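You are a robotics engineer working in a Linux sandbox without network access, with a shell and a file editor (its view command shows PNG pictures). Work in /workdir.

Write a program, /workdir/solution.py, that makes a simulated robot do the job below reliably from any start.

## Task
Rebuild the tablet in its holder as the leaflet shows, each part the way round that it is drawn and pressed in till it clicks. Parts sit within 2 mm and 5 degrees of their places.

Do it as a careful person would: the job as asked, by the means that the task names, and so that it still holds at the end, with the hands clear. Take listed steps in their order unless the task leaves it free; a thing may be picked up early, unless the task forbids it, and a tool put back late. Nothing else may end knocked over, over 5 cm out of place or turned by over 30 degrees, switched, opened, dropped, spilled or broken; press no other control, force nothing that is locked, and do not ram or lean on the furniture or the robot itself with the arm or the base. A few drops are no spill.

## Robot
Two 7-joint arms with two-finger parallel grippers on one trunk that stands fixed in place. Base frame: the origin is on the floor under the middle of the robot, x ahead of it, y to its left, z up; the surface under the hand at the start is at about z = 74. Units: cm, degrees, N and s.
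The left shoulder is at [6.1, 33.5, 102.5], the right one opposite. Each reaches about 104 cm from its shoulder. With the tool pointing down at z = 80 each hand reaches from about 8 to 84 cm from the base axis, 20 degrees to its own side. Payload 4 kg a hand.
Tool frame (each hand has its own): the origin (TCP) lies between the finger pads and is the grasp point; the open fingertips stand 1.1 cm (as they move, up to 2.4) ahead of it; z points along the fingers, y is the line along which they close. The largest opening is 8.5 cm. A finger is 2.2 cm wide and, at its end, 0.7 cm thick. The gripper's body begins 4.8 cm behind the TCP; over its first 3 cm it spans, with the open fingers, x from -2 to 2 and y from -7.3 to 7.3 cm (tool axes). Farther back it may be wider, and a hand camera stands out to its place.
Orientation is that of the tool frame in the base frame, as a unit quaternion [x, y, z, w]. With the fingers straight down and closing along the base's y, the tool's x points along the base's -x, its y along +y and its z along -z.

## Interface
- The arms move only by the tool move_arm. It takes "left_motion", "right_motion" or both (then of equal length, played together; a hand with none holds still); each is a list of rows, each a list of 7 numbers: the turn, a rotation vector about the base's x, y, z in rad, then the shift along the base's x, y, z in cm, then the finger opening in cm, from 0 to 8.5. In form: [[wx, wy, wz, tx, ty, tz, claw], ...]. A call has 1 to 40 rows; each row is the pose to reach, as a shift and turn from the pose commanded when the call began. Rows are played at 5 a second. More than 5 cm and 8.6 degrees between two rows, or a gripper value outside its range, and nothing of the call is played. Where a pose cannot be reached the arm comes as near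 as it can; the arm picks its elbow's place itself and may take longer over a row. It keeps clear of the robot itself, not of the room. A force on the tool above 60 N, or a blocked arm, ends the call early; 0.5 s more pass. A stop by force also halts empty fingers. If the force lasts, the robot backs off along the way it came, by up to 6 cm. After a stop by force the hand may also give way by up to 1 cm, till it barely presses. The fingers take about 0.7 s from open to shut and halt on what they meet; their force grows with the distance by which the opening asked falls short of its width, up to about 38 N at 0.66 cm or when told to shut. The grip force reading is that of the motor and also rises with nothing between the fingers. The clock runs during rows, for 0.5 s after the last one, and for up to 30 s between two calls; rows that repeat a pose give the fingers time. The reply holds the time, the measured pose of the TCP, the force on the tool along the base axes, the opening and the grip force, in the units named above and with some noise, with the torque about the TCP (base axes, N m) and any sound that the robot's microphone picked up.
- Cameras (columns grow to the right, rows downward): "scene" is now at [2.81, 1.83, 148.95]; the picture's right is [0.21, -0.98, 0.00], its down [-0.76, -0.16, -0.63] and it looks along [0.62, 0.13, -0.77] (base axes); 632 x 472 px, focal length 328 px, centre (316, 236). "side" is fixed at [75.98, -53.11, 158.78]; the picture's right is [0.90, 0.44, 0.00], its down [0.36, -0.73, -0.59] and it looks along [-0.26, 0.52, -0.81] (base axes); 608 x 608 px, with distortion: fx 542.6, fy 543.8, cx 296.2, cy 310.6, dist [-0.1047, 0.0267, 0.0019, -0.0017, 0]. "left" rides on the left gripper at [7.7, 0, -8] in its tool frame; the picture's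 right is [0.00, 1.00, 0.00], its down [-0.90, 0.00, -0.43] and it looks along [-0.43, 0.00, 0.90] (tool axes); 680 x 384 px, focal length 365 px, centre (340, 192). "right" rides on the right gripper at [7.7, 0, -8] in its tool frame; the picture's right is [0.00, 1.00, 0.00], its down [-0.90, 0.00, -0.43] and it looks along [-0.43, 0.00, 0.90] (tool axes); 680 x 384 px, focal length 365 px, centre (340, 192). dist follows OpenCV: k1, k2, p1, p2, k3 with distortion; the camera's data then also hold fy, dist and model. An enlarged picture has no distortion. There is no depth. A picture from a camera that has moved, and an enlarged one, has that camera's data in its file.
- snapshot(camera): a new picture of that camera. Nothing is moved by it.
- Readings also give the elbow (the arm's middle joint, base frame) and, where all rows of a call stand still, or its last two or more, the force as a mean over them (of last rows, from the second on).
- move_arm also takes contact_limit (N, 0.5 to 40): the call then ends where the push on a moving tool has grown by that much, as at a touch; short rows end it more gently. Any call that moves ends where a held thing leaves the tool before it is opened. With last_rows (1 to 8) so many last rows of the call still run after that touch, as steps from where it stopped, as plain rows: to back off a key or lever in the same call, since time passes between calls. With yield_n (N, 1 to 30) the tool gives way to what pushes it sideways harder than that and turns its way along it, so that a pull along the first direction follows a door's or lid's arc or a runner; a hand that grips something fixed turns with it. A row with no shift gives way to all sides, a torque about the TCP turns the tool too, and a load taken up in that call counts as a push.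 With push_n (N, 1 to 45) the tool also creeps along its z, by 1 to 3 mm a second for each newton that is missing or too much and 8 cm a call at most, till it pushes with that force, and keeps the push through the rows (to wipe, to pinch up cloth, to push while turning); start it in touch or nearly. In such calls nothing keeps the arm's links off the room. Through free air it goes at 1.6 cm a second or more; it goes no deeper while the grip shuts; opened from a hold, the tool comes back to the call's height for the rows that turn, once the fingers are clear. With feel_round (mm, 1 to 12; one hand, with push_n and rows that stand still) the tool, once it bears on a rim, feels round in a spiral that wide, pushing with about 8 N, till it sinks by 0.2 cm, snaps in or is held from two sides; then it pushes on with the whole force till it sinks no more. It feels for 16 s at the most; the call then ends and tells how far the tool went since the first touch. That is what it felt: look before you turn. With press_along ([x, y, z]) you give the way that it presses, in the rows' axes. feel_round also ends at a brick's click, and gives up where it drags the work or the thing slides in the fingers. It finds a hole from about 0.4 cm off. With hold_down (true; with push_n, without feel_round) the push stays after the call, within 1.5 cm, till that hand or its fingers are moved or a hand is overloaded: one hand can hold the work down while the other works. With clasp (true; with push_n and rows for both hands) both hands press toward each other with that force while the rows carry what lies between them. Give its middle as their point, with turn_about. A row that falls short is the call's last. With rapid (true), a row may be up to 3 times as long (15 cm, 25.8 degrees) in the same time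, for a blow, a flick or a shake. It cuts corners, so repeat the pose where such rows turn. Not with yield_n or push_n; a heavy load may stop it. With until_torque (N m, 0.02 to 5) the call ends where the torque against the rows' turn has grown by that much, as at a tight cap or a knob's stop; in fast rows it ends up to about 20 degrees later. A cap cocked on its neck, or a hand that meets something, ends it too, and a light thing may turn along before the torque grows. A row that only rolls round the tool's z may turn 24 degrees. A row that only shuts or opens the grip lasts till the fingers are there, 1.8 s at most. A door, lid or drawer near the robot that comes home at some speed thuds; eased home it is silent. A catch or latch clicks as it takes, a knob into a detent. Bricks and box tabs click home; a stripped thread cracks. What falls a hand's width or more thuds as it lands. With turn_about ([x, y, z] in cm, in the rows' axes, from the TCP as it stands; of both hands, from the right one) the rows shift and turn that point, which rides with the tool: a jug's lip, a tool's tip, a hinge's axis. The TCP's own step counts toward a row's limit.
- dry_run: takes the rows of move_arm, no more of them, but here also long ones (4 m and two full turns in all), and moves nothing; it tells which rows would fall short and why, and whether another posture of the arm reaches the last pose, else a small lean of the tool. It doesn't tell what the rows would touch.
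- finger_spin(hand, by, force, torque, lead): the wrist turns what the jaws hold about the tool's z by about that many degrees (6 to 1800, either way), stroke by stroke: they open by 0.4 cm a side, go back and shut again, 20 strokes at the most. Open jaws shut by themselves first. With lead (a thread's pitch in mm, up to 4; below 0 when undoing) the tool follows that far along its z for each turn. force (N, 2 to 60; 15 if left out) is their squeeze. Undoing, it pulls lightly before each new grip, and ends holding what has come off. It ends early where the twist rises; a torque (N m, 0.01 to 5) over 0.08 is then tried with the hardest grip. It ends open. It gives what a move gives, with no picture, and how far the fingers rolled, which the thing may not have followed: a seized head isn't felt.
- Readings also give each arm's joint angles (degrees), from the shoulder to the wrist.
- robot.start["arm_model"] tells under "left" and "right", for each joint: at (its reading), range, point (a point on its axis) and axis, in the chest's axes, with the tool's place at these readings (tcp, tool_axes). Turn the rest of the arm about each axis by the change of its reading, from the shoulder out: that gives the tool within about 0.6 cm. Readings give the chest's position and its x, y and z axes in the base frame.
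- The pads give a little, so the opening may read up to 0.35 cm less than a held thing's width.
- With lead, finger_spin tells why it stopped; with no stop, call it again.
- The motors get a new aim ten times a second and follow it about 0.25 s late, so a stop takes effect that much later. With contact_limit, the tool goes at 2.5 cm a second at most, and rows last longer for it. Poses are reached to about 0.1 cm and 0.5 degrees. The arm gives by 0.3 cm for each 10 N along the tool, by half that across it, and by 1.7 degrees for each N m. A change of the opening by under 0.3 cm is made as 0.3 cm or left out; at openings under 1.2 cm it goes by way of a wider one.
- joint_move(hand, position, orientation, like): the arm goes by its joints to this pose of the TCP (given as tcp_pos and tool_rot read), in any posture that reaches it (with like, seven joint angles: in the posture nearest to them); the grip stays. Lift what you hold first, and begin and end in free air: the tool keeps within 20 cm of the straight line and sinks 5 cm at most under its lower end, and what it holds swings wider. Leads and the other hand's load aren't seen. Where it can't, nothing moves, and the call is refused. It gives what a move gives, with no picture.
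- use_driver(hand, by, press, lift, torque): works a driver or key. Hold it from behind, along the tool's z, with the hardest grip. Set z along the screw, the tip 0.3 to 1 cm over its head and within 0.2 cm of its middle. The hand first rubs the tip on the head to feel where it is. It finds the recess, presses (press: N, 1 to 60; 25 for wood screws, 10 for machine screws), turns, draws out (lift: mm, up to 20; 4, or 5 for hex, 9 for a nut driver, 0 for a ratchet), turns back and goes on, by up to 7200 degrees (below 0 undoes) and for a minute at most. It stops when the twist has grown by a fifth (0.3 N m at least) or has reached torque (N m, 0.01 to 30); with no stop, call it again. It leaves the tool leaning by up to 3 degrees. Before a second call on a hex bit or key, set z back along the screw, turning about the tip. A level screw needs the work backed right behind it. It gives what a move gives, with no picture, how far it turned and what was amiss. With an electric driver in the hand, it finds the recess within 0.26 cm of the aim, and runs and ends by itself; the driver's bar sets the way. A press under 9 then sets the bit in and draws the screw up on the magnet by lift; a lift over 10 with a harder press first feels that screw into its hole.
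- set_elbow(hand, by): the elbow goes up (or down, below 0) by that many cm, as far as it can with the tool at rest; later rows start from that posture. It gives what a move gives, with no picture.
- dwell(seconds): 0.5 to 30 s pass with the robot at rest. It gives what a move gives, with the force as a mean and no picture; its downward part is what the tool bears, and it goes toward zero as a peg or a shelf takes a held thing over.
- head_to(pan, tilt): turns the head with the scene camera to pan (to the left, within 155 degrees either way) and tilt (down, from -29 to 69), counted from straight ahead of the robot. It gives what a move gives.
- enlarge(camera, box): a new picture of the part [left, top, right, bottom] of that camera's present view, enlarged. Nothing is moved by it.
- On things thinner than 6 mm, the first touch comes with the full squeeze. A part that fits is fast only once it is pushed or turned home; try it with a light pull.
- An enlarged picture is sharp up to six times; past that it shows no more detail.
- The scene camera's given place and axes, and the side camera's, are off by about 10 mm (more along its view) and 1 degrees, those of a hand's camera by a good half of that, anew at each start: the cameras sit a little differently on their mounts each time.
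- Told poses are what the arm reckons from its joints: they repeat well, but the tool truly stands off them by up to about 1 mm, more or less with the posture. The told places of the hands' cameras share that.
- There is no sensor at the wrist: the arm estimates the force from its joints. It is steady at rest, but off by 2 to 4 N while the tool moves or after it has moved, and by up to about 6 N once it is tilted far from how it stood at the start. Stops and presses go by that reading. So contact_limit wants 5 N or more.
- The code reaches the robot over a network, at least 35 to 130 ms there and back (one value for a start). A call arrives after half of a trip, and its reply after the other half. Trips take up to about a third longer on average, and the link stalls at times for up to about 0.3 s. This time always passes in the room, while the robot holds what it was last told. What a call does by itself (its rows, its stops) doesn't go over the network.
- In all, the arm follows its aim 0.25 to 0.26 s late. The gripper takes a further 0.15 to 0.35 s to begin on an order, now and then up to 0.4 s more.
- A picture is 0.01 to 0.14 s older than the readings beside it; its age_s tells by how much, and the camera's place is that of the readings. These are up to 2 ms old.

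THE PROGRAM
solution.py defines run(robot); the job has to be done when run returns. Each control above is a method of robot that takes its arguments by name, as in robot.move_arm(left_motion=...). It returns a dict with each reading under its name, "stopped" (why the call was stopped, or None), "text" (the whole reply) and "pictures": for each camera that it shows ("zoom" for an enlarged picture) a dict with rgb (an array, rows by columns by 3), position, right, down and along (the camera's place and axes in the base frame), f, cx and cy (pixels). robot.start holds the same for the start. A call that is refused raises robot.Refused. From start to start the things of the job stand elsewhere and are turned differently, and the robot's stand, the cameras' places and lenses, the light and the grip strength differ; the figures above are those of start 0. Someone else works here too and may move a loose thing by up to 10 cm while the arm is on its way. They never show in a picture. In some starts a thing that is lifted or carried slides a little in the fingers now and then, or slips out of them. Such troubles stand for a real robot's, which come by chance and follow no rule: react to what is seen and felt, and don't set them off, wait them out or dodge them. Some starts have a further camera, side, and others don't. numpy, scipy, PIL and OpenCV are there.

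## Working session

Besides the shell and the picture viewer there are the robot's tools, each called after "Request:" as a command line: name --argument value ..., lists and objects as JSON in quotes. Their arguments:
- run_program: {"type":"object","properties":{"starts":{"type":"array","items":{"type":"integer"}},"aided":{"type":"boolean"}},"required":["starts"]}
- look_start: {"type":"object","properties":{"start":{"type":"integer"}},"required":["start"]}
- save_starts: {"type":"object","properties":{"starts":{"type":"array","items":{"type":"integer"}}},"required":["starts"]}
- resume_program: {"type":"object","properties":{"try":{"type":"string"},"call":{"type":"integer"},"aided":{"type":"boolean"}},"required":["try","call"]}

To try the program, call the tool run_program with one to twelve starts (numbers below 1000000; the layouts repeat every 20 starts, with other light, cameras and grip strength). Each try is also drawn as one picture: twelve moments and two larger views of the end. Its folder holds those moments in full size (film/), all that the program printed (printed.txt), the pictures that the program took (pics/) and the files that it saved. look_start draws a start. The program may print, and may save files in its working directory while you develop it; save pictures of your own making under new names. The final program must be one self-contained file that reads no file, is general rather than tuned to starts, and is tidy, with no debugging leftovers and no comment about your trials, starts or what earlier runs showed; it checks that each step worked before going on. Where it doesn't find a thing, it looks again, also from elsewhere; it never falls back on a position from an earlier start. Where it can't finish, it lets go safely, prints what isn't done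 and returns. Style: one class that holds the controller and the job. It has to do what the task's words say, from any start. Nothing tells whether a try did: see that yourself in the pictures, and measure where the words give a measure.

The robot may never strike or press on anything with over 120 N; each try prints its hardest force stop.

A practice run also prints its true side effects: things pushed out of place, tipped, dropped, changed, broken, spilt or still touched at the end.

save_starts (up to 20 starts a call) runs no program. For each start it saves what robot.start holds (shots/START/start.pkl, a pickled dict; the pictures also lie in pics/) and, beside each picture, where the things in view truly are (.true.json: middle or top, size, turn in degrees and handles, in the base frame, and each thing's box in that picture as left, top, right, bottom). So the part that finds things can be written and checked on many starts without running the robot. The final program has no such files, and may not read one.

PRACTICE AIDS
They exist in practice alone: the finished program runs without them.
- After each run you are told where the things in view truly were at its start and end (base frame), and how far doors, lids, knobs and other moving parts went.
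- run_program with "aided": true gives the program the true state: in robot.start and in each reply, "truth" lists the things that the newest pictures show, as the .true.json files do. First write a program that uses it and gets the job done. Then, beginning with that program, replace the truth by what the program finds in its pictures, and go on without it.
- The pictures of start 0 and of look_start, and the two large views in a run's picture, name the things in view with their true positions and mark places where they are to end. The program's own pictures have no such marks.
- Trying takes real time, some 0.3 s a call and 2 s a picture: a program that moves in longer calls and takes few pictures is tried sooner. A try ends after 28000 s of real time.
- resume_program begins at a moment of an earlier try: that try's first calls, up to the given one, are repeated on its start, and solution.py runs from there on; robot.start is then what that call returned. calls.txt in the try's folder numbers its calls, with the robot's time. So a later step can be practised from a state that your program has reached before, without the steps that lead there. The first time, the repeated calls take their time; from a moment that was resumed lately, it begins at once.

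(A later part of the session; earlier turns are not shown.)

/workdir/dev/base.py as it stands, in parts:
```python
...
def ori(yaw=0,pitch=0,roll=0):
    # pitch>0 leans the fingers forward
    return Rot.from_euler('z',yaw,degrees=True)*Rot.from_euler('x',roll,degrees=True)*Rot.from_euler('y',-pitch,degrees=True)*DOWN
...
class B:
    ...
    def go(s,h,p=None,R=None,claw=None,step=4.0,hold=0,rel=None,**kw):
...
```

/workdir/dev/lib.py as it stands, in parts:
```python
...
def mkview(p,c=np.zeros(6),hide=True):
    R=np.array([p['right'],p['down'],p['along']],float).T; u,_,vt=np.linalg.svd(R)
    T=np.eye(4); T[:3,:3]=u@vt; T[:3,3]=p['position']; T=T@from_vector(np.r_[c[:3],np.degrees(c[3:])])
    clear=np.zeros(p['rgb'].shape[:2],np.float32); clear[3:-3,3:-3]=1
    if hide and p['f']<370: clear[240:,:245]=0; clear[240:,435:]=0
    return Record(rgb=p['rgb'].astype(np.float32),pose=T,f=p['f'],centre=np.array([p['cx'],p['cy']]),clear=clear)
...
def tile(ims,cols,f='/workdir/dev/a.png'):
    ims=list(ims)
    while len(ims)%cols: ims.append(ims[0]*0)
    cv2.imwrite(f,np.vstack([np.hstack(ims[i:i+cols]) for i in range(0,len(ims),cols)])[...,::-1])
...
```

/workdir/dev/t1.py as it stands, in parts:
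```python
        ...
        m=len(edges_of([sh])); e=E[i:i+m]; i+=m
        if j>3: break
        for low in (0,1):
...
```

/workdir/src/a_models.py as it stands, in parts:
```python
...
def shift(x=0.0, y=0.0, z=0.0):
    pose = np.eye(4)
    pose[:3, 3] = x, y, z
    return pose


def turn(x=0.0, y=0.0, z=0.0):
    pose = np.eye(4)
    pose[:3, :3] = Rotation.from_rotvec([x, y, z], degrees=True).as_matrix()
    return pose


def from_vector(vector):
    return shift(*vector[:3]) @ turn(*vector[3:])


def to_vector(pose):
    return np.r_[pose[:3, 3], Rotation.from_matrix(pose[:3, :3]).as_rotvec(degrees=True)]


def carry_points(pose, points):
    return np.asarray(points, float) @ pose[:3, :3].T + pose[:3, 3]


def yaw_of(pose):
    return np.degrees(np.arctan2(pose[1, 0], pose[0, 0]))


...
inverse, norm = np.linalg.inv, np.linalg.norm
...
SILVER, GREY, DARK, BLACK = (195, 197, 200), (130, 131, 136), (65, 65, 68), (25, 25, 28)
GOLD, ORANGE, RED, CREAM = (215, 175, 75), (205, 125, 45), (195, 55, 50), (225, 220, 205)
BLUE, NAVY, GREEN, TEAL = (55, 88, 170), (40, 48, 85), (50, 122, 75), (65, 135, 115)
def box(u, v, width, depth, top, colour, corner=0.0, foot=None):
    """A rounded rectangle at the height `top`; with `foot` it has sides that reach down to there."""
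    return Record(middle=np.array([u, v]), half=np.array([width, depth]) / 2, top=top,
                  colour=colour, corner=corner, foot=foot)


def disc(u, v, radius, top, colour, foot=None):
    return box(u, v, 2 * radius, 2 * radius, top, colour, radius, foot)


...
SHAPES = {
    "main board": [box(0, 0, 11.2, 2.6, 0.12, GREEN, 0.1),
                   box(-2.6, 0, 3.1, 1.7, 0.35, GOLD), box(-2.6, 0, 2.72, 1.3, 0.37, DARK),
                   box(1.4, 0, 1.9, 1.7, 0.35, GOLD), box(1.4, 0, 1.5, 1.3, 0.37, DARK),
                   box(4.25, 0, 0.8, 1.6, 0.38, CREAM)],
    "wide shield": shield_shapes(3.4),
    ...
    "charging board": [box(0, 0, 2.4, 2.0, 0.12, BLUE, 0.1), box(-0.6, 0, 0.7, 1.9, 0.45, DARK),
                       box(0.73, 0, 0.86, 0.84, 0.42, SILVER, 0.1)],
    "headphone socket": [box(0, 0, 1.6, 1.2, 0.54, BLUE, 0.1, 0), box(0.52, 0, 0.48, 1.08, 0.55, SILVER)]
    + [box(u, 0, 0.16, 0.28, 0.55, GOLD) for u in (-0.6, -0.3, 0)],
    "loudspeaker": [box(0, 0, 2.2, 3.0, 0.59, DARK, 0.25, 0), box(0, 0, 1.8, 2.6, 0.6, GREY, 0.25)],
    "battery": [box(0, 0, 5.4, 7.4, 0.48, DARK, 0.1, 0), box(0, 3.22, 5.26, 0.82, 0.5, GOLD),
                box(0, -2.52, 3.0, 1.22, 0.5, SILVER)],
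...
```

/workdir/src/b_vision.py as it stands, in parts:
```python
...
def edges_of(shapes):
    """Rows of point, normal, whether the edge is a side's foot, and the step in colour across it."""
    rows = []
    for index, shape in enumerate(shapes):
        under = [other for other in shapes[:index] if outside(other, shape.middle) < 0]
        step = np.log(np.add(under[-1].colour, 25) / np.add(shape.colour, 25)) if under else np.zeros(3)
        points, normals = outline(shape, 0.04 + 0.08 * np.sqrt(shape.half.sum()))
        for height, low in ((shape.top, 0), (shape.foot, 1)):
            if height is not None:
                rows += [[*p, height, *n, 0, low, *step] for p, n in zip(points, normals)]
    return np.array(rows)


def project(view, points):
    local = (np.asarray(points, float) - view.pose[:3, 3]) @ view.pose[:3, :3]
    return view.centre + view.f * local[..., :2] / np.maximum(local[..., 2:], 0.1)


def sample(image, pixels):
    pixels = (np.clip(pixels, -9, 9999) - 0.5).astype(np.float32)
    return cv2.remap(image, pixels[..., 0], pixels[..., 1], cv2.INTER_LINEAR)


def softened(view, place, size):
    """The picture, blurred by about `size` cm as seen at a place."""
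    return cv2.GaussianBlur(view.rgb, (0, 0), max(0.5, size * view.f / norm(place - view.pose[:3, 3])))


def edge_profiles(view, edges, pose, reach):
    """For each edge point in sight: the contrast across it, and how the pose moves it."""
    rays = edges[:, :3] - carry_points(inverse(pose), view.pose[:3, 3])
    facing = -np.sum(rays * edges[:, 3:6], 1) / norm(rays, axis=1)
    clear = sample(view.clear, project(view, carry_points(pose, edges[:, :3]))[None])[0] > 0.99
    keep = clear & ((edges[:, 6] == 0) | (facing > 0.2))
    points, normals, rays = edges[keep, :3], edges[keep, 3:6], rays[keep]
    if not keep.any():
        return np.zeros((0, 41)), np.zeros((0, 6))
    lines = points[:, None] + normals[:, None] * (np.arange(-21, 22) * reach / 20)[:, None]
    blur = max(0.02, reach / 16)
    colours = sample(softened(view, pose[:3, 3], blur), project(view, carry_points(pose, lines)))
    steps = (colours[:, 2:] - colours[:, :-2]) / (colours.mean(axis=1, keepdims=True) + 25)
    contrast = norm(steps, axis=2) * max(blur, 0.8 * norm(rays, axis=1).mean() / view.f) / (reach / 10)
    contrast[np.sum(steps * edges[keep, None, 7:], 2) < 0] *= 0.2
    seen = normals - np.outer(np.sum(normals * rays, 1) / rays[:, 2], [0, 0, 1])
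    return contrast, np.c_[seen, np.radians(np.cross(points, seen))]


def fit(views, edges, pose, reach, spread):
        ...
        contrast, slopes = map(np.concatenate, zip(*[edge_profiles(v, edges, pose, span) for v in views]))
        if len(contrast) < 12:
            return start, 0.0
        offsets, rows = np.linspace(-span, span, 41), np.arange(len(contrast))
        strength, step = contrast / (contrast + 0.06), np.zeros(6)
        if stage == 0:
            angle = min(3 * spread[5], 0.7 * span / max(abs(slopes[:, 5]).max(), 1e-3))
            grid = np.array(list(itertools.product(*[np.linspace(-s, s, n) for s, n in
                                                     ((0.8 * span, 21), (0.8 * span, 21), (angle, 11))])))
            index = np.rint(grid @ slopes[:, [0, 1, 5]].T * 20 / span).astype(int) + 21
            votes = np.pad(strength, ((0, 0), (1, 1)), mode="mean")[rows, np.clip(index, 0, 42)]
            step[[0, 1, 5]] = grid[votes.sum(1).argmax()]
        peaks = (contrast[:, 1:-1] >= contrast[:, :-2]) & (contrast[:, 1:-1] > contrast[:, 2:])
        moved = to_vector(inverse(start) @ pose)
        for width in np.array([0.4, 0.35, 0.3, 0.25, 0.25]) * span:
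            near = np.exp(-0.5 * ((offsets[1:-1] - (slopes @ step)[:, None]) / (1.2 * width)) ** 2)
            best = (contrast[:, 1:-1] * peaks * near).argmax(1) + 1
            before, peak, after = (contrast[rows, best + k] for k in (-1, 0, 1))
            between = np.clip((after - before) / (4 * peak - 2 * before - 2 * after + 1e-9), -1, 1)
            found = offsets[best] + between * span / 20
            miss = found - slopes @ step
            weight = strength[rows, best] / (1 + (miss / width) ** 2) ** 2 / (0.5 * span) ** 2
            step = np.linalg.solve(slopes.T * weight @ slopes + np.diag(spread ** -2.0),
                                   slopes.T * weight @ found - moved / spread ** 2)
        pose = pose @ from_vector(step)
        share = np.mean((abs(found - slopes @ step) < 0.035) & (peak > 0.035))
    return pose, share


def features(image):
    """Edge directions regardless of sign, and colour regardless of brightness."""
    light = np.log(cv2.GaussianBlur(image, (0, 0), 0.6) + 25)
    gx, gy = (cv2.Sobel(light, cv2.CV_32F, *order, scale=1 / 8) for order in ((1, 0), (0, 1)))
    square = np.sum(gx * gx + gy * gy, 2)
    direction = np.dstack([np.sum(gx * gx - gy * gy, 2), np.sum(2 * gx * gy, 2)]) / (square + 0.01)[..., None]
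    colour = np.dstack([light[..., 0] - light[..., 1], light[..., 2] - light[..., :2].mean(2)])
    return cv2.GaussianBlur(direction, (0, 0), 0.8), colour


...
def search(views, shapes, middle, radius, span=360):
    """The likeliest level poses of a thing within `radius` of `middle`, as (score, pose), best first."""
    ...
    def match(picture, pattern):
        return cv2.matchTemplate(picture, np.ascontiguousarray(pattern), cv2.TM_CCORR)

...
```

View /workdir/dev/a.png

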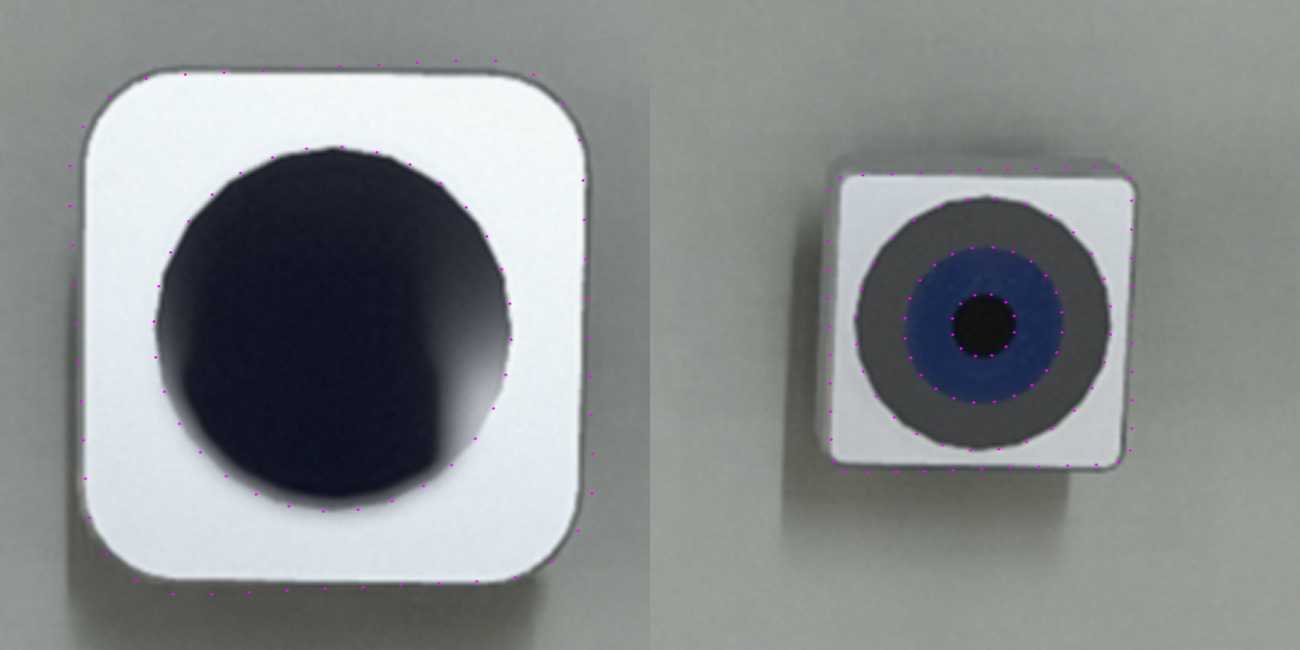

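```bash
cd /workdir && python3 - <<'E'
s=open('src/b_vision.py').read()
s=s.replace('''        for height, low in ((shape.top, 0), (shape.foot, 1)):
            if height is not None:
                rows += [[*p, height, *n, 0, low, *step] for p, n in zip(points, normals)]
''','''        bevel = 0.0 if shape.foot is None else 0.022
        rows += [[*(p - bevel * n), shape.top, *n, 0, 0, *step] for p, n in zip(points, normals)]
        if bevel:
            rows += [[*p, shape.foot + bevel, *n, 0, 1, *step] for p, n in zip(points, normals)]
''')
s=s.replace('''np.array([0.4, 0.35, 0.3, 0.25, 0.25]) * span''','''np.array([0.4, 0.35, 0.3, 0.3, 0.3]) * span''')
s=s.replace('''/ (1 + (miss / width) ** 2) ** 2 /''','''/ (1 + (miss / width) ** 2) /''')
s=s.replace('''(angle, 11))])))''','''(angle, 15))])))''')
s=s.replace('''            votes = np.pad(strength, ((0, 0), (1, 1)), mode="mean")[rows, np.clip(index, 0, 42)]''','''            tolerant = strength + cv2.dilate(strength, np.ones((1, 3)))
            votes = np.pad(tolerant, ((0, 0), (1, 1)), mode="mean")[rows, np.clip(index, 0, 42)]''')
open('src/b_vision.py','w').write(s)
s=open('src/a_models.py').read()
s=s.replace('''box(-2.6, 0, 3.1, 1.7, 0.35, GOLD), box(-2.6, 0, 2.72, 1.3, 0.37, DARK)''','''box(-2.6, 0, 3.03, 1.63, 0.4, GOLD), box(-2.6, 0, 2.7, 1.3, 0.41, DARK)''')
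s=s.replace('''box(1.4, 0, 1.9, 1.7, 0.35, GOLD), box(1.4, 0, 1.5, 1.3, 0.37, DARK)''','''box(1.4, 0, 1.83, 1.63, 0.4, GOLD), box(1.4, 0, 1.5, 1.3, 0.41, DARK)''')
s=s.replace("box(4.25, 0, 0.8, 1.6, 0.38, CREAM)","box(4.25, 0, 0.8, 1.6, 0.4, CREAM)")
s=s.replace("0.39,","0.4,").replace("0.59,","0.6,").replace("0.54, BLUE","0.55, BLUE").replace("7.4, 0.48","7.4, 0.5").replace("disc(0, 0, 0.58, 0.4, SILVER, 0)","disc(0, 0, 0.6, 0.4, SILVER, 0)")
open('src/a_models.py','w').write(s)
E
sed -i 's/if j>3: break/if j>5 or k not in("board","scam","bat","chg","reader"): break/' dev/t1.py; python3 dev/t1.py 1 | grep -v '^[a-z ]*\[[ 0-9.-]*\]$'
```

```text
large camera      152 0.07s [([64.99, -5.36, 75.5, -91.04], 1.0), ([64.91, -5.35, 75.5, -90.59], 0.79), ([65.0, -5.35, 75.41, -91.13], 0.89)]
small camera      124 0.05s [([59.67, -16.67, 75.5, -91.0], 0.9), ([59.6, -16.62, 75.5, -90.05], 0.79), ([59.67, -16.66, 75.43, -91.9], 0.76)]
card reader       212 0.06s [([65.44, -22.12, 75.5, 4.72], 1.0), ([65.62, -22.06, 75.5, 4.67], 0.57), ([65.44, -22.1, 75.45, 4.55], 0.82)]
vibration motor   88 0.04s [([53.94, -11.23, 75.5, -83.0], 1.0), ([53.92, -11.23, 75.5, -83.0], 0.9), ([53.94, -11.23, 75.48, -83.0], 0.93)]
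headphone socket  148 0.06s [([59.39, -5.49, 75.5, -85.58], 0.92), ([59.33, -5.48, 75.5, -85.63], 0.93), ([59.39, -5.48, 75.44, -85.86], 0.93)]
charging board    124 0.05s [([54.09, -16.82, 75.5, -86.48], 0.78), ([54.0, -16.8, 75.5, -86.52], 0.96), ([54.09, -16.8, 75.41, -86.45], 0.88)]
antenna           208 0.10s [([65.16, -10.95, 75.5, 1.05], 0.99), ([65.37, -10.92, 75.5, 1.52], 0.85), ([65.17, -10.94, 75.39, 1.0], 0.91)]
loudspeaker       178 0.05s [([53.76, -5.64, 75.5, -87.54], 0.97), ([53.69, -5.64, 75.5, -87.47], 0.88), ([53.75, -5.64, 75.44, -87.55], 0.91)]
wide shield       160 0.04s [([65.3, -16.54, 75.5, 2.14], 1.0), ([65.21, -16.51, 75.5, 2.2], 0.9), ([65.3, -16.53, 75.42, 2.15], 0.95)]
small shield      140 0.04s [([59.84, -22.26, 75.5, -91.47], 1.0), ([59.76, -22.21, 75.5, -91.34], 0.87), ([59.83, -22.24, 75.43, -91.44], 0.86)]
camera window     128 0.04s [([59.53, -11.08, 75.5, -91.0], 1.0), ([59.44, -11.08, 75.5, -90.42], 0.84), ([59.53, -11.08, 75.42, -91.05], 0.91)]
main board        350 0.09s [([59.11, 38.45, 75.5, -80.4], 0.99), ([59.02, 38.45, 75.5, -80.59], 0.95), ([59.1, 38.45, 75.42, -80.47], 0.97)]
battery           334 0.06s [([51.4, 32.29, 75.5, -78.89], 0.96), ([51.34, 32.32, 75.5, -78.89], 0.88), ([51.39, 32.31, 75.45, -78.83], 0.9)]
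white plate       420 0.07s [([42.34, 35.66, 75.5, -79.57], 1.0), ([42.33, 35.62, 75.5, -79.59], 0.97), ([42.33, 35.64, 75.5, -79.58], 0.98)]
    0 mid [0.009 0.004] size [0.978 0.994] top 0.408
     foot dz 0.007
    1 mid [0.01  0.004] size [0.831 0.842] top 0.472
    2 mid [ 0.009 -0.021] size [0.442 0.501] top 0.532
    3 mid [0.008 0.003] size [0.211 0.207] top 0.501
    0 mid [-0.001 -0.014] size [2.255 1.446] top 0.284
     foot dz 0.012
    1 mid [-0.003 -0.014] size [2.043 1.238] top 0.356
    2 mid [-0.501 -0.27 ] size [0.504 0.139] top 0.402
    3 mid [-0.499  0.25 ] size [0.505 0.145] top 0.400
    4 mid [ 0.502 -0.27 ] size [0.501 0.14 ] top 0.402
    5 mid [0.499 0.251] size [0.502 0.143] top 0.406
    0 mid [ 0.001 -0.006] size [2.405 2.012] top 0.124
    1 mid [-0.599 -0.027] size [0.695 1.905] top 0.472
    2 mid [0.719 0.027] size [0.837 0.841] top 0.405
    0 mid [-0.003 -0.009] size [11.182  2.587] top 0.117
    1 mid [-2.602  0.001] size [3.025 1.625] top 0.410
    2 mid [-2.603  0.001] size [2.698 1.306] top 0.417
    3 mid [1.395 0.007] size [1.827 1.625] top 0.410
    4 mid [1.395 0.007] size [1.501 1.306] top 0.413
    5 mid [4.295 0.008] size [0.793 1.598] top 0.343
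    0 mid [ 0.001 -0.015] size [5.436 7.378] top 0.439
     foot dz 0.084
    1 mid [-0.001  3.228] size [5.244 0.821] top 0.507
    2 mid [ 0.007 -2.523] size [3.017 1.213] top 0.510
```

```bash
cd /workdir && python3 - <<'E'
s=open('src/b_vision.py').read()
a=s.index('def edge_profiles'); b=s.index('def features')
s=s[:a]+'''def edge_profiles(views, edges, pose, reach):
    """For each edge point in sight: the contrast along a line across it, and how the pose moves it."""
    contrasts, slopes = [np.zeros((0, 41))], [np.zeros((0, 6))]
    for view in views:
        rays = edges[:, :3] - carry_points(inverse(pose), view.pose[:3, 3])
        facing = -np.sum(rays * edges[:, 3:6], 1) / norm(rays, axis=1)
        clear = sample(view.clear, project(view, carry_points(pose, edges[:, :3]))[None])[0] > 0.99
        keep = clear & ((edges[:, 6] == 0) | (facing > 0.2))
        if not keep.any():
            continue
        points, normals, rays = edges[keep, :3], edges[keep, 3:6], rays[keep]
        lines = points[:, None] + normals[:, None] * (np.arange(-21, 22) * reach / 20)[:, None]
        blur = max(0.02, reach / 18)
        colours = sample(softened(view, pose[:3, 3], blur), project(view, carry_points(pose, lines)))
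        steps = (colours[:, 2:] - colours[:, :-2]) / (colours.mean(axis=1, keepdims=True) + 25)
        contrast = norm(steps, axis=2) * max(blur, 0.8 * norm(rays, axis=1).mean() / view.f) / (reach / 10)
        contrast[np.sum(steps * edges[keep, None, 7:], 2) < 0] *= 0.2
        seen = normals - np.outer(np.sum(normals * rays, 1) / rays[:, 2], [0, 0, 1])
        contrasts.append(contrast)
        slopes.append(np.c_[seen, np.radians(np.cross(points, seen))])
    return np.vstack(contrasts), np.vstack(slopes)


def guesses(views, edges, pose, reach, angle):
    """The few shifts and turns of a pose, in its own plane, that put its edges on the most contrast."""
    contrast, slopes = edge_profiles(views, edges, pose, reach)
    if len(contrast) < 12:
        return []
    angle = min(angle, 0.7 * reach / max(abs(slopes[:, 5]).max(), 1e-3))
    shifts = np.linspace(-0.8, 0.8, 25) * reach
    grid = np.array(list(itertools.product(shifts, shifts, np.linspace(-angle, angle, 13))))
    index = np.rint(grid @ slopes[:, [0, 1, 5]].T * 20 / reach).astype(int) + 21
    strength = np.pad(contrast / (contrast + 0.06), ((0, 0), (1, 1)), mode="mean")
    votes, best = strength[np.arange(len(strength)), np.clip(index, 0, 42)].sum(1), []
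    enough = 0.8 * votes.max()
    while len(best) < 4 and votes.max() >= enough > 0:
        u, v, yaw = grid[votes.argmax()]
        best.append(pose @ shift(u, v) @ turn(z=yaw))
        votes[np.hypot(grid[:, 0] - u, grid[:, 1] - v) < max(0.1, 0.2 * reach)] = 0
    return best


def refine(views, edges, pose, reach, expected, spread):
    """Pulls a pose onto the nearest edges. Gives it with the share of edge points that then match."""
    spread = np.maximum(spread, 1e-4)
    for span in [reach / 3 ** k for k in range(1, 4) if reach / 3 ** k > 0.15] + [0.12, 0.1]:
        contrast, slopes = edge_profiles(views, edges, pose, span)
        if len(contrast) < 12:
            return pose, 0.0
        offsets, rows, step = np.linspace(-span, span, 41), np.arange(len(contrast)), np.zeros(6)
        peaks = contrast[:, 1:-1] * (contrast[:, 1:-1] >= contrast[:, :-2]) * (contrast[:, 1:-1] > contrast[:, 2:])
        moved = to_vector(inverse(expected) @ pose)
        for width in np.array([0.4, 0.35, 0.3, 0.3, 0.3]) * span:
            near = np.exp(-0.5 * ((offsets[1:-1] - (slopes @ step)[:, None]) / (1.2 * width)) ** 2)
            best = (peaks * near).argmax(1) + 1
            before, peak, after = (contrast[rows, best + k] for k in (-1, 0, 1))
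            between = np.clip((after - before) / (4 * peak - 2 * before - 2 * after + 1e-9), -1, 1)
            found = offsets[best] + between * span / 20
            weight = peak / (peak + 0.06) / (1 + ((found - slopes @ step) / width) ** 2) / (0.5 * span) ** 2
            step = np.linalg.solve(slopes.T * weight @ slopes + np.diag(spread ** -2.0),
                                   slopes.T * weight @ found - moved / spread ** 2)
        pose = pose @ from_vector(step)
    return pose, np.mean((abs(found - slopes @ step) < 0.04) * np.minimum(peak / 0.05, 1))


def fit(views, edges, pose, reach, spread):
    """The pose within `reach` that lays a thing's edges on those in the pictures, and how well (0 to 1).

    `spread` says how uncertain each of the pose's six values is.
    """
    fits = [refine(views, edges, guess, reach, pose, spread)
            for guess in guesses(views, edges, pose, reach, 3 * spread[5])]
    return max(fits, key=lambda entry: entry[1], default=(pose, 0.0))


'''+s[b:]
open('src/b_vision.py','w').write(s)
s=open('src/a_models.py').read()
s=s.replace("box(4.25, 0, 0.8, 1.6, 0.4, CREAM)","box(4.3, 0, 0.8, 1.6, 0.35, CREAM)")
s=s.replace("box(0.73, 0, 0.86, 0.84, 0.42, SILVER, 0.1)","box(0.73, 0, 0.84, 0.84, 0.42, SILVER, 0.1)")
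s=s.replace("box(0, 0, 5.4, 7.4, 0.5, DARK, 0.1, 0)","box(0, 0, 5.42, 7.42, 0.46, DARK, 0.1, 0.04)")
s=s.replace("box(0, 0, 2.2, 1.4, 0.28, CREAM, 0.1, 0), box(0, 0, 2.0, 1.2, 0.4, SILVER)","box(0, 0, 2.23, 1.43, 0.28, CREAM, 0.1, 0), box(0, 0, 2.02, 1.22, 0.38, SILVER)")
s+='''
SEATS = {  # u, v of each pocket in the tablet
    "main board": [(-0.8, 4.2)], "large camera": [(-8, 4.4)], "small camera": [(6, 4.5)],
    "vibration motor": [(-8, -0.5)], "card reader": [(-8, 1.9)], "antenna": [(8, -0.9)],
    "charging board": [(8.2, 1.6)], "headphone socket": [(8.4, 4.5)],
    "loudspeaker": [(-8, -3.8), (8, -3.8)], "battery": [(-3.1, -1.5), (3.1, -1.5)],
}
POCKETS = [box(*seat, *(2 * SHAPES[name][0].half + 0.3), 0.2, DARK) for name in SEATS for seat in SEATS[name]]
TABLET = [box(0, 0, 21.2, 13.4, 0, ORANGE), box(0, 0, 20.4, 12.6, 0.37, DARK, 0.9),
          box(0, 0, 19.8, 12.0, 0, (150, 152, 152), 0.6)]
TABLET += [box(u, -0.65, 0.25, 6.5, 0, ORANGE) for u in (-6.4, 6.4)]
TABLET += [shape for p in POCKETS for shape in (p, box(*p.middle, *(2 * p.half - 0.3), 0, GREY))]
TABLET += [box(*p.middle, 0.53, 0.28, 0, GOLD) for p in POCKETS]
'''
open('src/a_models.py','w').write(s)
E
python3 dev/t1.py
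cat > dev/t3.py <<'E'
exec(open('/workdir/dev/lib.py').read())
N={'antenna module':'antenna','tablet battery':'battery'}
SPAN={'vibration motor':1,'large camera':90,'small camera':90,'camera window':90,'wide shield':180,'small shield':180,'card reader':180,'antenna':180,'loudspeaker':180,'white plate':180}
for s in map(int,sys.argv[1:]):
    d=pickle.load(open(f'shots/{s}/start.pkl','rb'))
    t0=time.time(); v=mkview(d['pictures']['left']); r=search([v],TABLET,np.array([62,8,76.]),22); print(s,'tablet',[(round(a,2),to_vector(b)[[0,1,5]].round(1).tolist()) for a,b in r[:2]],'%.1fs'%(time.time()-t0))
    for h in('left','right'):
        v=mkview(d['pictures'][h]); out=[]
        for t in json.load(open(f'shots/{s}/pics/000_{h}.true.json'))['things']:
            n=N.get(t['name'],t['name']); X=np.array(t['centre']); px=project(v,X)
            if sample(cv2.erode(v.clear,np.ones((25,25))),px[None,None])[0,0]<1: continue
            r=search([v],SHAPES[n],np.array([X[0]+3,X[1]-2,77.25 if 'cover' in n else 75.5]),14,SPAN.get(n,360))
            k=[i for i,(a,b) in enumerate(r) if norm(b[:2,3]-X[:2])<2.2]
            out.append('%s %s'%(n[:9],'MISS' if not k else '#%d %.2f/%.2f %d°'%(k[0],r[k[0]][0],r[1 if k[0]==0 else 0][0],(yaw_of(r[k[0]][1])-t['yaw']+SPAN.get(n,360)/2)%SPAN.get(n,360)-SPAN.get(n,360)/2)))
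        print('   ',h,' | '.join(out),'%.1fs'%(time.time()-t0))
E
python3 dev/t3.py 0 1 2 3 4 5 6 7
```

```text
large camera      152 0.13s [([64.99, -5.36, 75.5, -90.99], 1.0), ([64.91, -5.35, 75.5, -90.6], 0.85), ([65.0, -5.35, 75.41, -91.15], 0.92)]
small camera      124 0.11s [([59.67, -16.67, 75.5, -91.07], 0.98), ([59.6, -16.62, 75.5, -90.02], 0.87), ([59.67, -16.66, 75.43, -92.0], 0.86)]
card reader       214 0.14s [([65.44, -22.12, 75.5, 4.68], 1.0), ([65.4, -22.08, 75.5, 4.65], 0.93), ([65.44, -22.1, 75.45, 4.57], 0.96)]
vibration motor   88 0.08s [([53.94, -11.23, 75.5, -83.0], 1.0), ([53.92, -11.23, 75.5, -83.0], 0.96), ([53.94, -11.23, 75.48, -83.0], 0.95)]
headphone socket  148 0.06s [([59.39, -5.49, 75.5, -85.7], 1.0), ([59.33, -5.48, 75.5, -85.55], 0.93), ([59.39, -5.48, 75.45, -85.78], 0.97)]
charging board    124 0.10s [([54.09, -16.82, 75.5, -86.42], 0.83), ([54.0, -16.8, 75.5, -86.54], 0.97), ([54.08, -16.8, 75.42, -86.41], 0.91)]
antenna           208 0.12s [([65.16, -10.95, 75.5, 1.08], 1.0), ([65.06, -10.93, 75.5, 1.35], 0.96), ([65.17, -10.94, 75.39, 1.0], 0.97)]
loudspeaker       178 0.10s [([53.76, -5.64, 75.5, -87.54], 0.96), ([53.69, -5.64, 75.5, -87.5], 0.91), ([53.75, -5.64, 75.44, -87.57], 0.91)]
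wide shield       160 0.06s [([65.29, -16.55, 75.5, 2.13], 1.0), ([65.21, -16.5, 75.5, 2.2], 0.92), ([65.3, -16.53, 75.41, 2.11], 0.95)]
small shield      140 0.05s [([59.84, -22.26, 75.5, -91.46], 1.0), ([59.76, -22.21, 75.5, -91.41], 0.93), ([59.84, -22.24, 75.43, -91.44], 0.89)]
camera window     128 0.05s [([59.53, -11.08, 75.5, -90.97], 1.0), ([59.44, -11.08, 75.5, -90.37], 0.93), ([59.53, -11.08, 75.42, -91.07], 0.93)]
main board        350 0.10s [([59.11, 38.46, 75.5, -80.4], 1.0), ([59.02, 38.45, 75.5, -80.5], 0.97), ([59.1, 38.45, 75.42, -80.44], 0.99)]
battery           338 0.09s [([51.4, 32.29, 75.5, -78.87], 0.96), ([51.35, 32.32, 75.5, -78.91], 0.96), ([51.39, 32.3, 75.46, -78.87], 0.96)]
white plate       420 0.16s [([42.34, 35.66, 75.5, -79.59], 1.0), ([42.33, 35.62, 75.5, -79.58], 0.99), ([42.33, 35.64, 75.5, -79.61], 0.99)]
0 tablet [(0.79, [59.1, 12.1, -90.0]), (0.25, [56.4, -13.2, -90.0])] 1.6s
    left main boar #0 0.63/0.30 0° | small cam #0 0.57/0.41 12° | vibration #0 0.63/0.41 0° | headphone #0 0.52/0.31 6° | charging  #0 0.53/0.32 -3° | loudspeak #0 0.81/0.76 -2° | loudspeak #0 0.76/0.59 -5° | battery #1 0.67/0.69 -1° | battery #1 0.67/0.67 -1° | small shi #0 0.75/0.65 2° | camera wi #0 0.79/0.48 1° 15.1s
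    right small cam #0 0.61/0.47 2° | card read #0 0.63/0.45 5° | vibration #0 0.65/0.47 0° | headphone #0 0.50/0.33 6° | charging  #0 0.65/0.30 -3° | loudspeak #0 0.78/0.77 -2° | loudspeak #0 0.77/0.56 -5° | wide shie #0 0.73/0.55 -2° | small shi #0 0.74/0.62 2° | back cove #0 0.33/0.10 1° | camera wi #0 0.78/0.50 1° 25.3s
1 tablet [(0.69, [64.7, -2.8, -90.0]), (0.23, [85.4, -1.8, 85.0])] 1.5s
    left vibration #0 0.54/0.51 0° | headphone #0 0.43/0.29 -3° | charging  #0 0.51/0.28 -2° | loudspeak #0 0.73/0.69 -1° | loudspeak #0 0.69/0.41 -3° | camera wi #0 0.72/0.46 2° 7.6s
    right small cam #0 0.65/0.43 3° | card read #0 0.71/0.47 -3° | vibration #0 0.71/0.45 0° | headphone #0 0.61/0.32 -3° | charging  #0 0.63/0.28 -2° | loudspeak #0 0.82/0.80 -1° | loudspeak #0 0.80/0.51 -3° | small shi #0 0.78/0.61 3° | camera wi #0 0.83/0.44 2° 16.2s
2 tablet [(0.65, [60.4, 1.7, -90.0]), (0.23, [60.6, -5.1, -90.0])] 1.6s
    left vibration #0 0.66/0.23 0° | charging  #0 0.53/0.30 -4° | loudspeak #0 0.79/0.69 -4° 4.2s
    right large cam #0 0.70/0.58 0° | small cam #0 0.52/0.50 0° | card read #0 0.72/0.48 4° | vibration #0 0.67/0.49 0° | headphone #0 0.52/0.32 5° | charging  #0 0.60/0.37 -4° | antenna #0 0.48/0.23 -2° | loudspeak #0 0.76/0.74 -4° | loudspeak #0 0.76/0.53 4° | wide shie #0 0.69/0.56 -3° | small shi #0 0.83/0.61 0° | camera wi #0 0.79/0.46 0° 15.3s
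3 tablet [(0.66, [64.9, 6.6, -90.0]), (0.21, [57.5, 32.5, 155.0])] 1.5s
    left loudspeak #0 0.83/0.60 1° | battery #1 0.54/0.67 -1° | battery #0 0.68/0.53 -1° 7.0s
    right small cam #0 0.60/0.43 -5° | card read #0 0.75/0.46 -1° | vibration #0 0.65/0.42 0° | charging  #0 0.65/0.34 0° | loudspeak #0 0.80/0.50 1° | loudspeak #0 0.85/0.50 -1° | small shi #0 0.71/0.66 -5° 12.9s
4 tablet [(0.54, [59.7, -3.3, -90.0]), (0.23, [53.9, 25.0, -75.0])] 1.4s
    left headphone #0 0.59/0.21 -4° | loudspeak #0 0.81/0.42 -2° | camera wi #0 0.79/0.44 1° 4.4s
    right large cam #0 0.81/0.59 2° | small cam #0 0.66/0.53 2° | card read #0 0.76/0.50 -4° | vibration #0 0.77/0.47 0° | headphone #0 0.62/0.41 -4° | charging  #0 0.60/0.36 -3° | antenna #0 0.56/0.36 -1° | loudspeak #1 0.76/0.78 -2° | loudspeak #0 0.79/0.62 -4° | wide shie #0 0.84/0.60 -2° | small shi #0 0.84/0.72 2° | back cove #0 0.50/0.14 0° | camera wi #0 0.91/0.48 1° 15.6s
5 tablet [(0.62, [65.4, -3.1, -90.0]), (0.2, [66.5, 21.8, 0.0])] 1.4s
    left vibration #0 0.57/0.45 0° | charging  #0 0.45/0.30 -3° | loudspeak #0 0.77/0.55 -2° 4.0s
    right small cam #0 0.64/0.42 2° | card read #0 0.71/0.48 -4° | vibration #0 0.68/0.44 0° | headphone #0 0.56/0.33 6° | charging  #0 0.59/0.30 -3° | loudspeak #0 0.81/0.73 -2° | loudspeak #0 0.73/0.56 -5° | wide shie #0 0.74/0.57 -2° | small shi #0 0.79/0.63 2° | back cove #0 0.23/0.08 0° | camera wi #0 0.82/0.46 1° 13.9s
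6 tablet [(0.59, [69.5, 11.4, -90.0]), (0.22, [69.4, 32.5, -170.0])] 1.5s
    left vibration #0 0.59/0.37 0° 1.6s
    right small cam #0 0.62/0.44 -4° | card read #0 0.78/0.46 -1° | vibration #0 0.67/0.42 0° | charging  #0 0.66/0.30 1° | antenna #0 0.49/0.20 3° | loudspeak #0 0.82/0.52 -1° | wide shie #0 0.68/0.50 2° | small shi #0 0.72/0.65 -5° 9.3s
7 tablet [(0.69, [60.2, 2.1, -90.0]), (0.21, [62.0, 23.6, 175.0])] 1.6s
    left large cam #0 0.75/0.30 1° | battery #0 0.35/0.35 -3° | battery #1 0.34/0.35 -3° 6.8s
    right large cam #0 0.74/0.56 1° | small cam #0 0.63/0.50 2° | card read #0 0.69/0.48 -5° | vibration #0 0.76/0.46 0° | headphone #0 0.60/0.29 5° | charging  #0 0.56/0.31 6° | antenna #0 0.49/0.39 -1° | loudspeak #0 0.81/0.74 -2° | loudspeak #0 0.75/0.56 5° | wide shie #0 0.74/0.57 -2° | small shi #0 0.80/0.65 1° | camera wi #0 0.86/0.45 1° 18.4s
```

```bash
cd /workdir
python3 - <<'E'
import pickle
d=pickle.load(open('shots/0/start.pkl','rb'))
for h in('left','right'):
    m=d['arm_model'][h]
    for k,v in m.items():
        if k=='joints':
            for j in v: print(h,j)
        else: print(k,v)
for s in range(20):
    d=pickle.load(open(f'shots/{s}/start.pkl','rb')); print(d['left_tcp_pos'][:2],d['left_joint angles'],d['right_tcp_pos'][:2],d['right_joint angles'])
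E
cat dev/base.py > solution.py && cat >> solution.py <<'E'
def run(robot):
    b=B(robot)
    for h,ps in (('left',((50,40,80),(60,5,80),(70,20,80))),('right',((50,-45,80),(55,-20,80),(60,5,80)))):
        for p in ps:
            b.go(h,p,ori(0,0)); r=b.last
            print(h,p,r[h+'_joint angles'],r[h+'_elbow'],[ (k,v) for k,v in r.items() if 'allow' in k])
        b.go(h,(45,35 if h=='left' else -35,95))
    r=robot.dry_run(right_motion=[[0,0,1.5,0,0,0,5]]); print(r)
    r=robot.dry_run(right_motion=[[0,0,-1.5,5,0,0,5],[0,0,-3,5,0,0,5],[0,0,-4.5,50,0,0,5]]); print(r)
    r=robot.dry_run(right_motion=[[0,0,-1.5,5,0,0,5]]); print(r)
    r=robot.move_arm(right_motion=[[0,0,-0.14*k,0,0,0,5] for k in range(1,31)]); print(r['text'])
    r=robot.move_arm(right_motion=[[0,0,0.4*k,0,0,0,5] for k in range(1,11)]); print(r['text'])
E
```

```text
at [8.14, 20.13, -29.92, 79.44, 9.94, 83.05, 142.26]
range [[-175.0, 175.0], [-126.0, 126.0], [-175.0, 175.0], [2.0, 145.0], [-175.0, 175.0], [-117.0, 117.0], [-175.0, 175.0]]
point [[6.0, 33.0, -12.84], [6.08, 33.53, 0.0], [13.33, 33.14, 19.75], [20.12, 31.61, 39.62], [36.11, 18.44, 37.2], [44.42, 11.99, 35.92], [44.4, 11.98, 19.17]]
axis [[0.0, 0.0, -1.0], [0.1415, 0.9899, 0.0], [0.3406, -0.0487, 0.9389], [0.5863, 0.7917, -0.1716], [0.785, -0.6075, -0.1212], [0.612, 0.7909, -0.0002], [-0.0002, -0.0001, -1.0]]
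slides [False, False, False, False, False, False, False]
tcp [44.4, 11.97, 4.97]
tool_axes [[-1.0, -0.0001, 0.0002], [-0.0001, 1.0, -0.0001], [-0.0002, -0.0001, -1.0]]
at [-23.48, 32.12, -62.78, 82.44, 28.45, 82.5, 140.77]
range [[-175.0, 175.0], [-126.0, 126.0], [-175.0, 175.0], [2.0, 145.0], [-175.0, 175.0], [-117.0, 117.0], [-175.0, 175.0]]
point [[6.0, -33.0, -12.84], [5.79, -33.49, 0.0], [15.79, -38.53, 17.82], [25.73, -42.53, 35.94], [41.4, -28.99, 33.53], [49.52, -22.33, 32.16], [49.52, -22.3, 15.41]]
axis [[0.0, 0.0, 1.0], [0.3984, 0.9172, 0.0], [-0.4877, 0.2118, -0.8469], [-0.5085, 0.7197, 0.4728], [-0.7676, -0.6276, 0.1298], [-0.6329, 0.7742, 0.0005], [-0.0003, -0.0009, 1.0]]
slides [False, False, False, False, False, False, False]
tcp [49.52, -22.29, 1.21]
tool_axes [[-1.0, -0.0006, -0.0003], [-0.0006, 1.0, 0.0009], [0.0003, 0.0009, -1.0]]
[44.39, 11.99] [8.1, 20.1, -29.9, 79.4, 9.9, 83.0, 142.3] [49.53, -22.27] [-23.5, 32.1, -62.8, 82.4, 28.5, 82.5, 140.8]
[37.6, -0.89] [34.0, 22.2, -20.4, 71.2, 7.5, 87.9, 126.7] [44.71, -43.93] [25.5, 18.8, 56.5, 94.4, -16.2, 75.7, -146.3]
[37.57, 2.5] [40.4, 19.5, -4.9, 88.1, 1.7, 72.4, 134.4] [42.89, -41.98] [26.4, 11.0, 50.1, 88.0, -8.5, 84.8, -156.1]
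[52.49, 13.92] [5.3, 31.3, -28.8, 76.2, 14.9, 76.3, 146.0] [48.86, -39.26] [28.1, 22.4, 53.7, 87.0, -18.2, 79.7, -153.2]
[37.48, 2.56] [25.5, 21.8, -26.3, 88.9, 9.9, 71.6, 126.8] [48.2, -37.26] [35.2, 21.9, 60.4, 85.5, -19.1, 83.6, -154.4]
[45.43, 7.18] [20.9, 23.4, -19.5, 71.1, 7.6, 86.8, 140.5] [50.68, -36.97] [29.2, 24.9, 52.5, 85.6, -19.9, 79.1, -155.6]
[50.04, 21.1] [-7.6, 25.0, -34.6, 82.7, 14.3, 76.7, 152.2] [48.55, -24.48] [-28.2, 29.8, -64.6, 83.0, 26.9, 83.8, 143.8]
[53.69, 8.45] [11.7, 36.4, -29.4, 69.1, 17.3, 78.7, 140.3] [50.14, -38.6] [34.7, 29.3, 68.0, 85.5, -27.2, 83.4, -146.2]
[37.63, 0.97] [42.1, 20.8, -4.4, 85.5, 1.6, 73.8, 133.2] [50.5, -47.79] [16.2, 29.0, 57.7, 79.4, -24.3, 84.6, -139.5]
[52.09, 15.54] [-2.1, 31.0, -40.0, 73.1, 19.5, 82.6, 143.7] [48.12, -25.33] [-30.3, 28.8, -66.7, 80.5, 26.3, 87.5, 145.2]
[51.61, 17.0] [-4.8, 30.6, -40.6, 78.0, 19.7, 78.5, 144.3] [48.35, -24.74] [-31.4, 33.6, -72.7, 83.9, 32.0, 85.6, 139.1]
[54.33, 1.71] [28.2, 39.1, -11.4, 48.4, 7.2, 93.1, 143.3] [47.07, -41.48] [27.8, 20.0, 56.4, 87.2, -16.8, 81.6, -150.5]
[37.64, 0.68] [41.6, 21.5, -5.6, 86.4, 2.1, 72.1, 132.5] [50.55, -39.05] [36.3, 35.9, 75.3, 89.7, -35.0, 81.6, -138.4]
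[45.14, 8.73] [13.0, 24.4, -28.7, 81.4, 11.7, 77.2, 137.9] [45.89, -29.11] [-43.5, 37.9, -85.7, 91.2, 37.8, 86.4, 136.2]
[37.55, -2.16] [43.2, 25.3, -7.2, 84.8, 3.2, 70.1, 129.1] [48.6, -39.51] [27.1, 25.1, 52.7, 94.4, -21.0, 71.2, -150.1]
[54.3, -0.37] [31.9, 41.6, -7.9, 39.2, 5.3, 99.5, 143.1] [45.57, -42.86] [35.7, 23.2, 75.4, 83.7, -22.4, 90.1, -141.6]
[44.04, 13.17] [6.8, 18.8, -29.5, 80.7, 9.2, 83.0, 143.9] [45.2, -30.26] [-46.2, 32.5, -84.5, 86.5, 32.5, 90.0, 142.7]
[45.43, 7.26] [20.1, 23.9, -20.2, 76.1, 8.1, 81.4, 140.0] [47.57, -26.33] [-36.3, 37.4, -79.7, 88.7, 37.1, 84.8, 135.4]
[54.31, 1.26] [31.3, 39.5, -5.0, 43.2, 3.2, 97.4, 145.2] [52.24, -44.18] [19.2, 30.7, 54.2, 83.5, -25.0, 78.5, -143.8]
[53.02, 11.89] [5.4, 33.9, -33.7, 72.7, 18.4, 78.6, 141.9] [48.15, -40.18] [39.1, 34.6, 82.2, 91.3, -34.5, 84.4, -134.8]
```

Request:
run_program --starts '[0]' --aided true

```text
start 0: the program ran to its end; ended at 34 s after 13 calls; force stops 0; side effects: none; picture: runs/014_start0/film.png
truly, at the start (base frame, cm): main board middle [59.0, 38.5, 75.7], turned -80.0 degrees; large camera middle [65.0, -5.4, 75.8], turned -91.0 degrees; small camera middle [59.6, -16.7, 75.8], turned -92.0 degrees; card reader middle [65.4, -22.2, 75.7], turned 5.0 degrees; vibration motor middle [53.9, -11.3, 75.7], turned -87.0 degrees; headphone socket middle [59.4, -5.5, 75.8], turned -86.0 degrees; charging board middle [54.0, -16.9, 75.7], turned -87.0 degrees; antenna module middle [65.1, -11.0, 75.7], turned 1.0 degrees; loudspeaker middle [53.8, -5.7, 75.8], turned -88.0 degrees; loudspeaker middle [54.2, -22.5, 75.8], turned -85.0 degrees; tablet battery middle [49.7, 41.8, 75.7], turned -79.0 degrees; tablet battery middle [51.3, 32.3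, 75.7], turned -79.0 degrees; wide shield middle [65.2, -16.6, 75.7], turned 2.0 degrees; small shield middle [59.8, -22.3, 75.7], turned -92.0 degrees; back cover middle [82.5, -14.1, 77.0], turned -96.0 degrees; camera window middle [59.5, -11.1, 75.7], turned -91.0 degrees
truly, at the end (base frame, cm): main board middle [59.0, 38.5, 75.7], turned -80.0 degrees; large camera middle [65.0, -5.4, 75.8], turned -91.0 degrees; small camera middle [59.6, -16.7, 75.8], turned -92.0 degrees; card reader middle [65.4, -22.2, 75.7], turned 5.0 degrees; vibration motor middle [53.9, -11.3, 75.7], turned -87.0 degrees; headphone socket middle [59.4, -5.5, 75.8], turned -86.0 degrees; charging board middle [54.0, -16.9, 75.7], turned -87.0 degrees; antenna module middle [65.1, -11.0, 75.7], turned 1.0 degrees; loudspeaker middle [53.8, -5.7, 75.8], turned -88.0 degrees; loudspeaker middle [54.2, -22.5, 75.8], turned -85.0 degrees; tablet battery middle [49.7, 41.8, 75.7], turned -79.0 degrees; tablet battery middle [51.3, 32.3, 75.7], turned -79.0 degrees; wide shield middle [65.2, -16.6, 75.7], turned 2.0 degrees; small shield middle [59.8, -22.3, 75.7], turned -92.0 degrees; back cover middle [82.5, -14.1, 77.0], turned -96.0 degrees; camera window middle [59.5, -11.1, 75.7], turned -91.0 degrees
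entre': [54.2, -22.5, 75.8], 'size': [2.2, 3.0, 0.6], 'yaw': -85.0, 'tilt': 0, 'foot_top_z': [75.5, 76.1]}, {'name': 'tablet battery', 'centre': [49.7, 41.8, 75.7], 'size': [5.4, 7.4, 0.5], 'yaw': -79.0, 'tilt': 0, 'foot_top_z': [75.5, 76.0]}, {'name': 'tablet battery', 'centre': [51.3, 32.3, 75.7], 'size': [5.4, 7.4, 0.5], 'yaw': -79.0, 'tilt': 0, 'foot_top_z': [75.5, 76.0]}, {'name': 'wide shield', 'centre': [65.2, -16.6, 75.7], 'size': [3.4, 2.0, 0.4], 'yaw': 2.0, 'tilt': 0, 'foot_top_z': [75.5, 75.9]}, {'name': 'small shield', 'centre': [59.8, -22.3, 75.7], 'size': [2.2, 2.0, 0.4], 'yaw': -92.0, 'tilt': 0, 'foot_top_z': [75.5, 75.9]}, {'name': 'back cover', 'centre': [82.5, -14.1, 77.0], 'size': [20.4, 12.6, 0.8], 'yaw': -96.0, 'tilt': 0, 'foot_top_z': [76.6, 77.4]}, {'name': 'camera window', 'centre': [59.5, -11.1, 75.7], 'size': [2.0, 2.0, 0.4], 'yaw': -91.0, 'tilt': 0, 'foot_top_z': [75.5, 75.9]}], 'pictures': {}}
time_s: 30.0
left_tcp_pos: [45.09, 34.98, 95.01]
left_tool_rot: [0.0, 1.0, 0.0, 0.0]
left_force: [0.1, 1.3, -1.1]
left_torque: [-0.31, 0.09, -0.03]
left_grip_width: 8.52
left_grip_force: 0.1
left_joint angles: [-34.2, 22.9, -42.3, 103.7, 17.5, 60.2, 165.3]
left_elbow: [18.79, 42.62, 141.4]
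right_tcp_pos: [45.04, -34.95, 95.02]
right_tool_rot: [0.863, -0.505, 0.001, -0.002]
right_force: [0.3, -1.4, -1.0]
right_torque: [0.06, -0.09, 0.03]
right_grip_width: 4.99
right_grip_force: 0.1
right_joint angles: [-8.3, 17.3, -6.6, 105.0, 2.2, 57.6, -59.9]
right_elbow: [18.22, -35.31, 142.7]
right joints allow a turn about the tool's z of: [190.0, -300.0]
chest position: [0.0, 0.01, 102.47]
chest axes: [[1.0, 0.0, 0.0], [0.0, 1.0, 0.0], [0.0, 0.0, 1.0]]
head pan, tilt: [12.2, 50.6]
time_s: 33.9
left_tcp_pos: [45.09, 34.98, 95.01]
left_tool_rot: [0.0, 1.0, 0.0, 0.0]
left_force: [0.2, 1.3, -0.8]
left_torque: [-0.28, 0.11, -0.04]
left_grip_width: 8.52
left_grip_force: 0.1
left_joint angles: [-34.3, 22.9, -42.3, 103.7, 17.5, 60.2, 165.3]
left_elbow: [18.79, 42.62, 141.4]
right_tcp_pos: [45.02, -35.03, 94.95]
right_tool_rot: [0.099, 0.995, 0.0, 0.002]
right_force: [0.4, -0.1, -0.6]
right_torque: [-0.09, 0.02, 0.07]
right_grip_width: 5.04
right_grip_force: 0.1
right_joint angles: [-50.9, 56.9, -97.6, 103.5, 56.3, 88.7, 114.0]
right_elbow: [27.0, -60.91, 126.01]
right joints allow a turn about the tool's z of: [340.0, -70.0]
chest position: [0.0, 0.01, 102.47]
chest axes: [[1.0, 0.0, 0.0], [0.0, 1.0, -0.0001], [0.0, 0.0001, 1.0]]
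head pan, tilt: [12.2, 50.6]
```

```bash
cd /workdir && head -9 runs/014_start0/printed.txt | sed "s/'truth.*//" | cut -c1-900
```

```text
left (50, 40, 80) [-30.4, 42.3, -32.3, 104.3, 31.7, 42.7, 161.0] [29.89, 47.82, 133.8] [("left joints allow a turn about the tool's z of", [40.0, -360.0])]
left (60, 5, 80) [13.3, 58.0, -30.8, 66.6, 29.2, 62.8, 134.8] [40.72, 25.37, 125.1] [("left joints allow a turn about the tool's z of", [50.0, -360.0])]
left (70, 20, 80) [0.2, 63.8, -31.4, 52.4, 29.8, 70.2, 153.8] [43.6, 33.49, 121.31] [("left joints allow a turn about the tool's z of", [30.0, -360.0])]
right (50, -45, 80) [-46.1, 50.1, -50.1, 102.0, 48.0, 51.9, 154.3] [27.59, -56.61, 129.88] [("right joints allow a turn about the tool's z of", [360.0, -40.0])]
right (55, -20, 80) [-11.6, 53.2, -47.0, 91.1, 45.0, 56.3, 129.6] [38.6, -40.42, 128.0] [("right joints allow a turn about the tool's z of", [360.0, -60.0])]
right (60, 5, 80) [20.5, 67.9, -44.8, 49.6, 42.5, 75.1, 125.8] [42.59, -20.1, 118.7] [("right joints allow a turn about the tool's z of", [330.0, -50.0])]
{'stopped': None, 'text': 'right hand would fall short: row 1 (row 1: joint 6, 7 at its end (1 is at the shoulder); short by 0.2 cm and 20.0 degrees; another posture of the arm reaches the last pose)', 'right hand would fall short': 'row 1 (row 1: joint 6, 7 at its end (1 is at the shoulder); short by 0.2 cm and 20.0 degrees; another posture of the arm reaches the last pose)', 
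{'stopped': None, 'text': 'right hand would fall short: row 3 (row 3: joint 4 at its end (1 is at the shoulder); short by 19.3 cm and 36.0 degrees; no clear posture reaches the last pose from here)', 'right hand would fall short': 'row 3 (row 3: joint 4 at its end (1 is at the shoulder); short by 19.3 cm and 36.0 degrees; no clear posture reaches the last pose from here)', 
{'stopped': None, 'text': 'every row is in reach', 'every row is in reach': '', 
```

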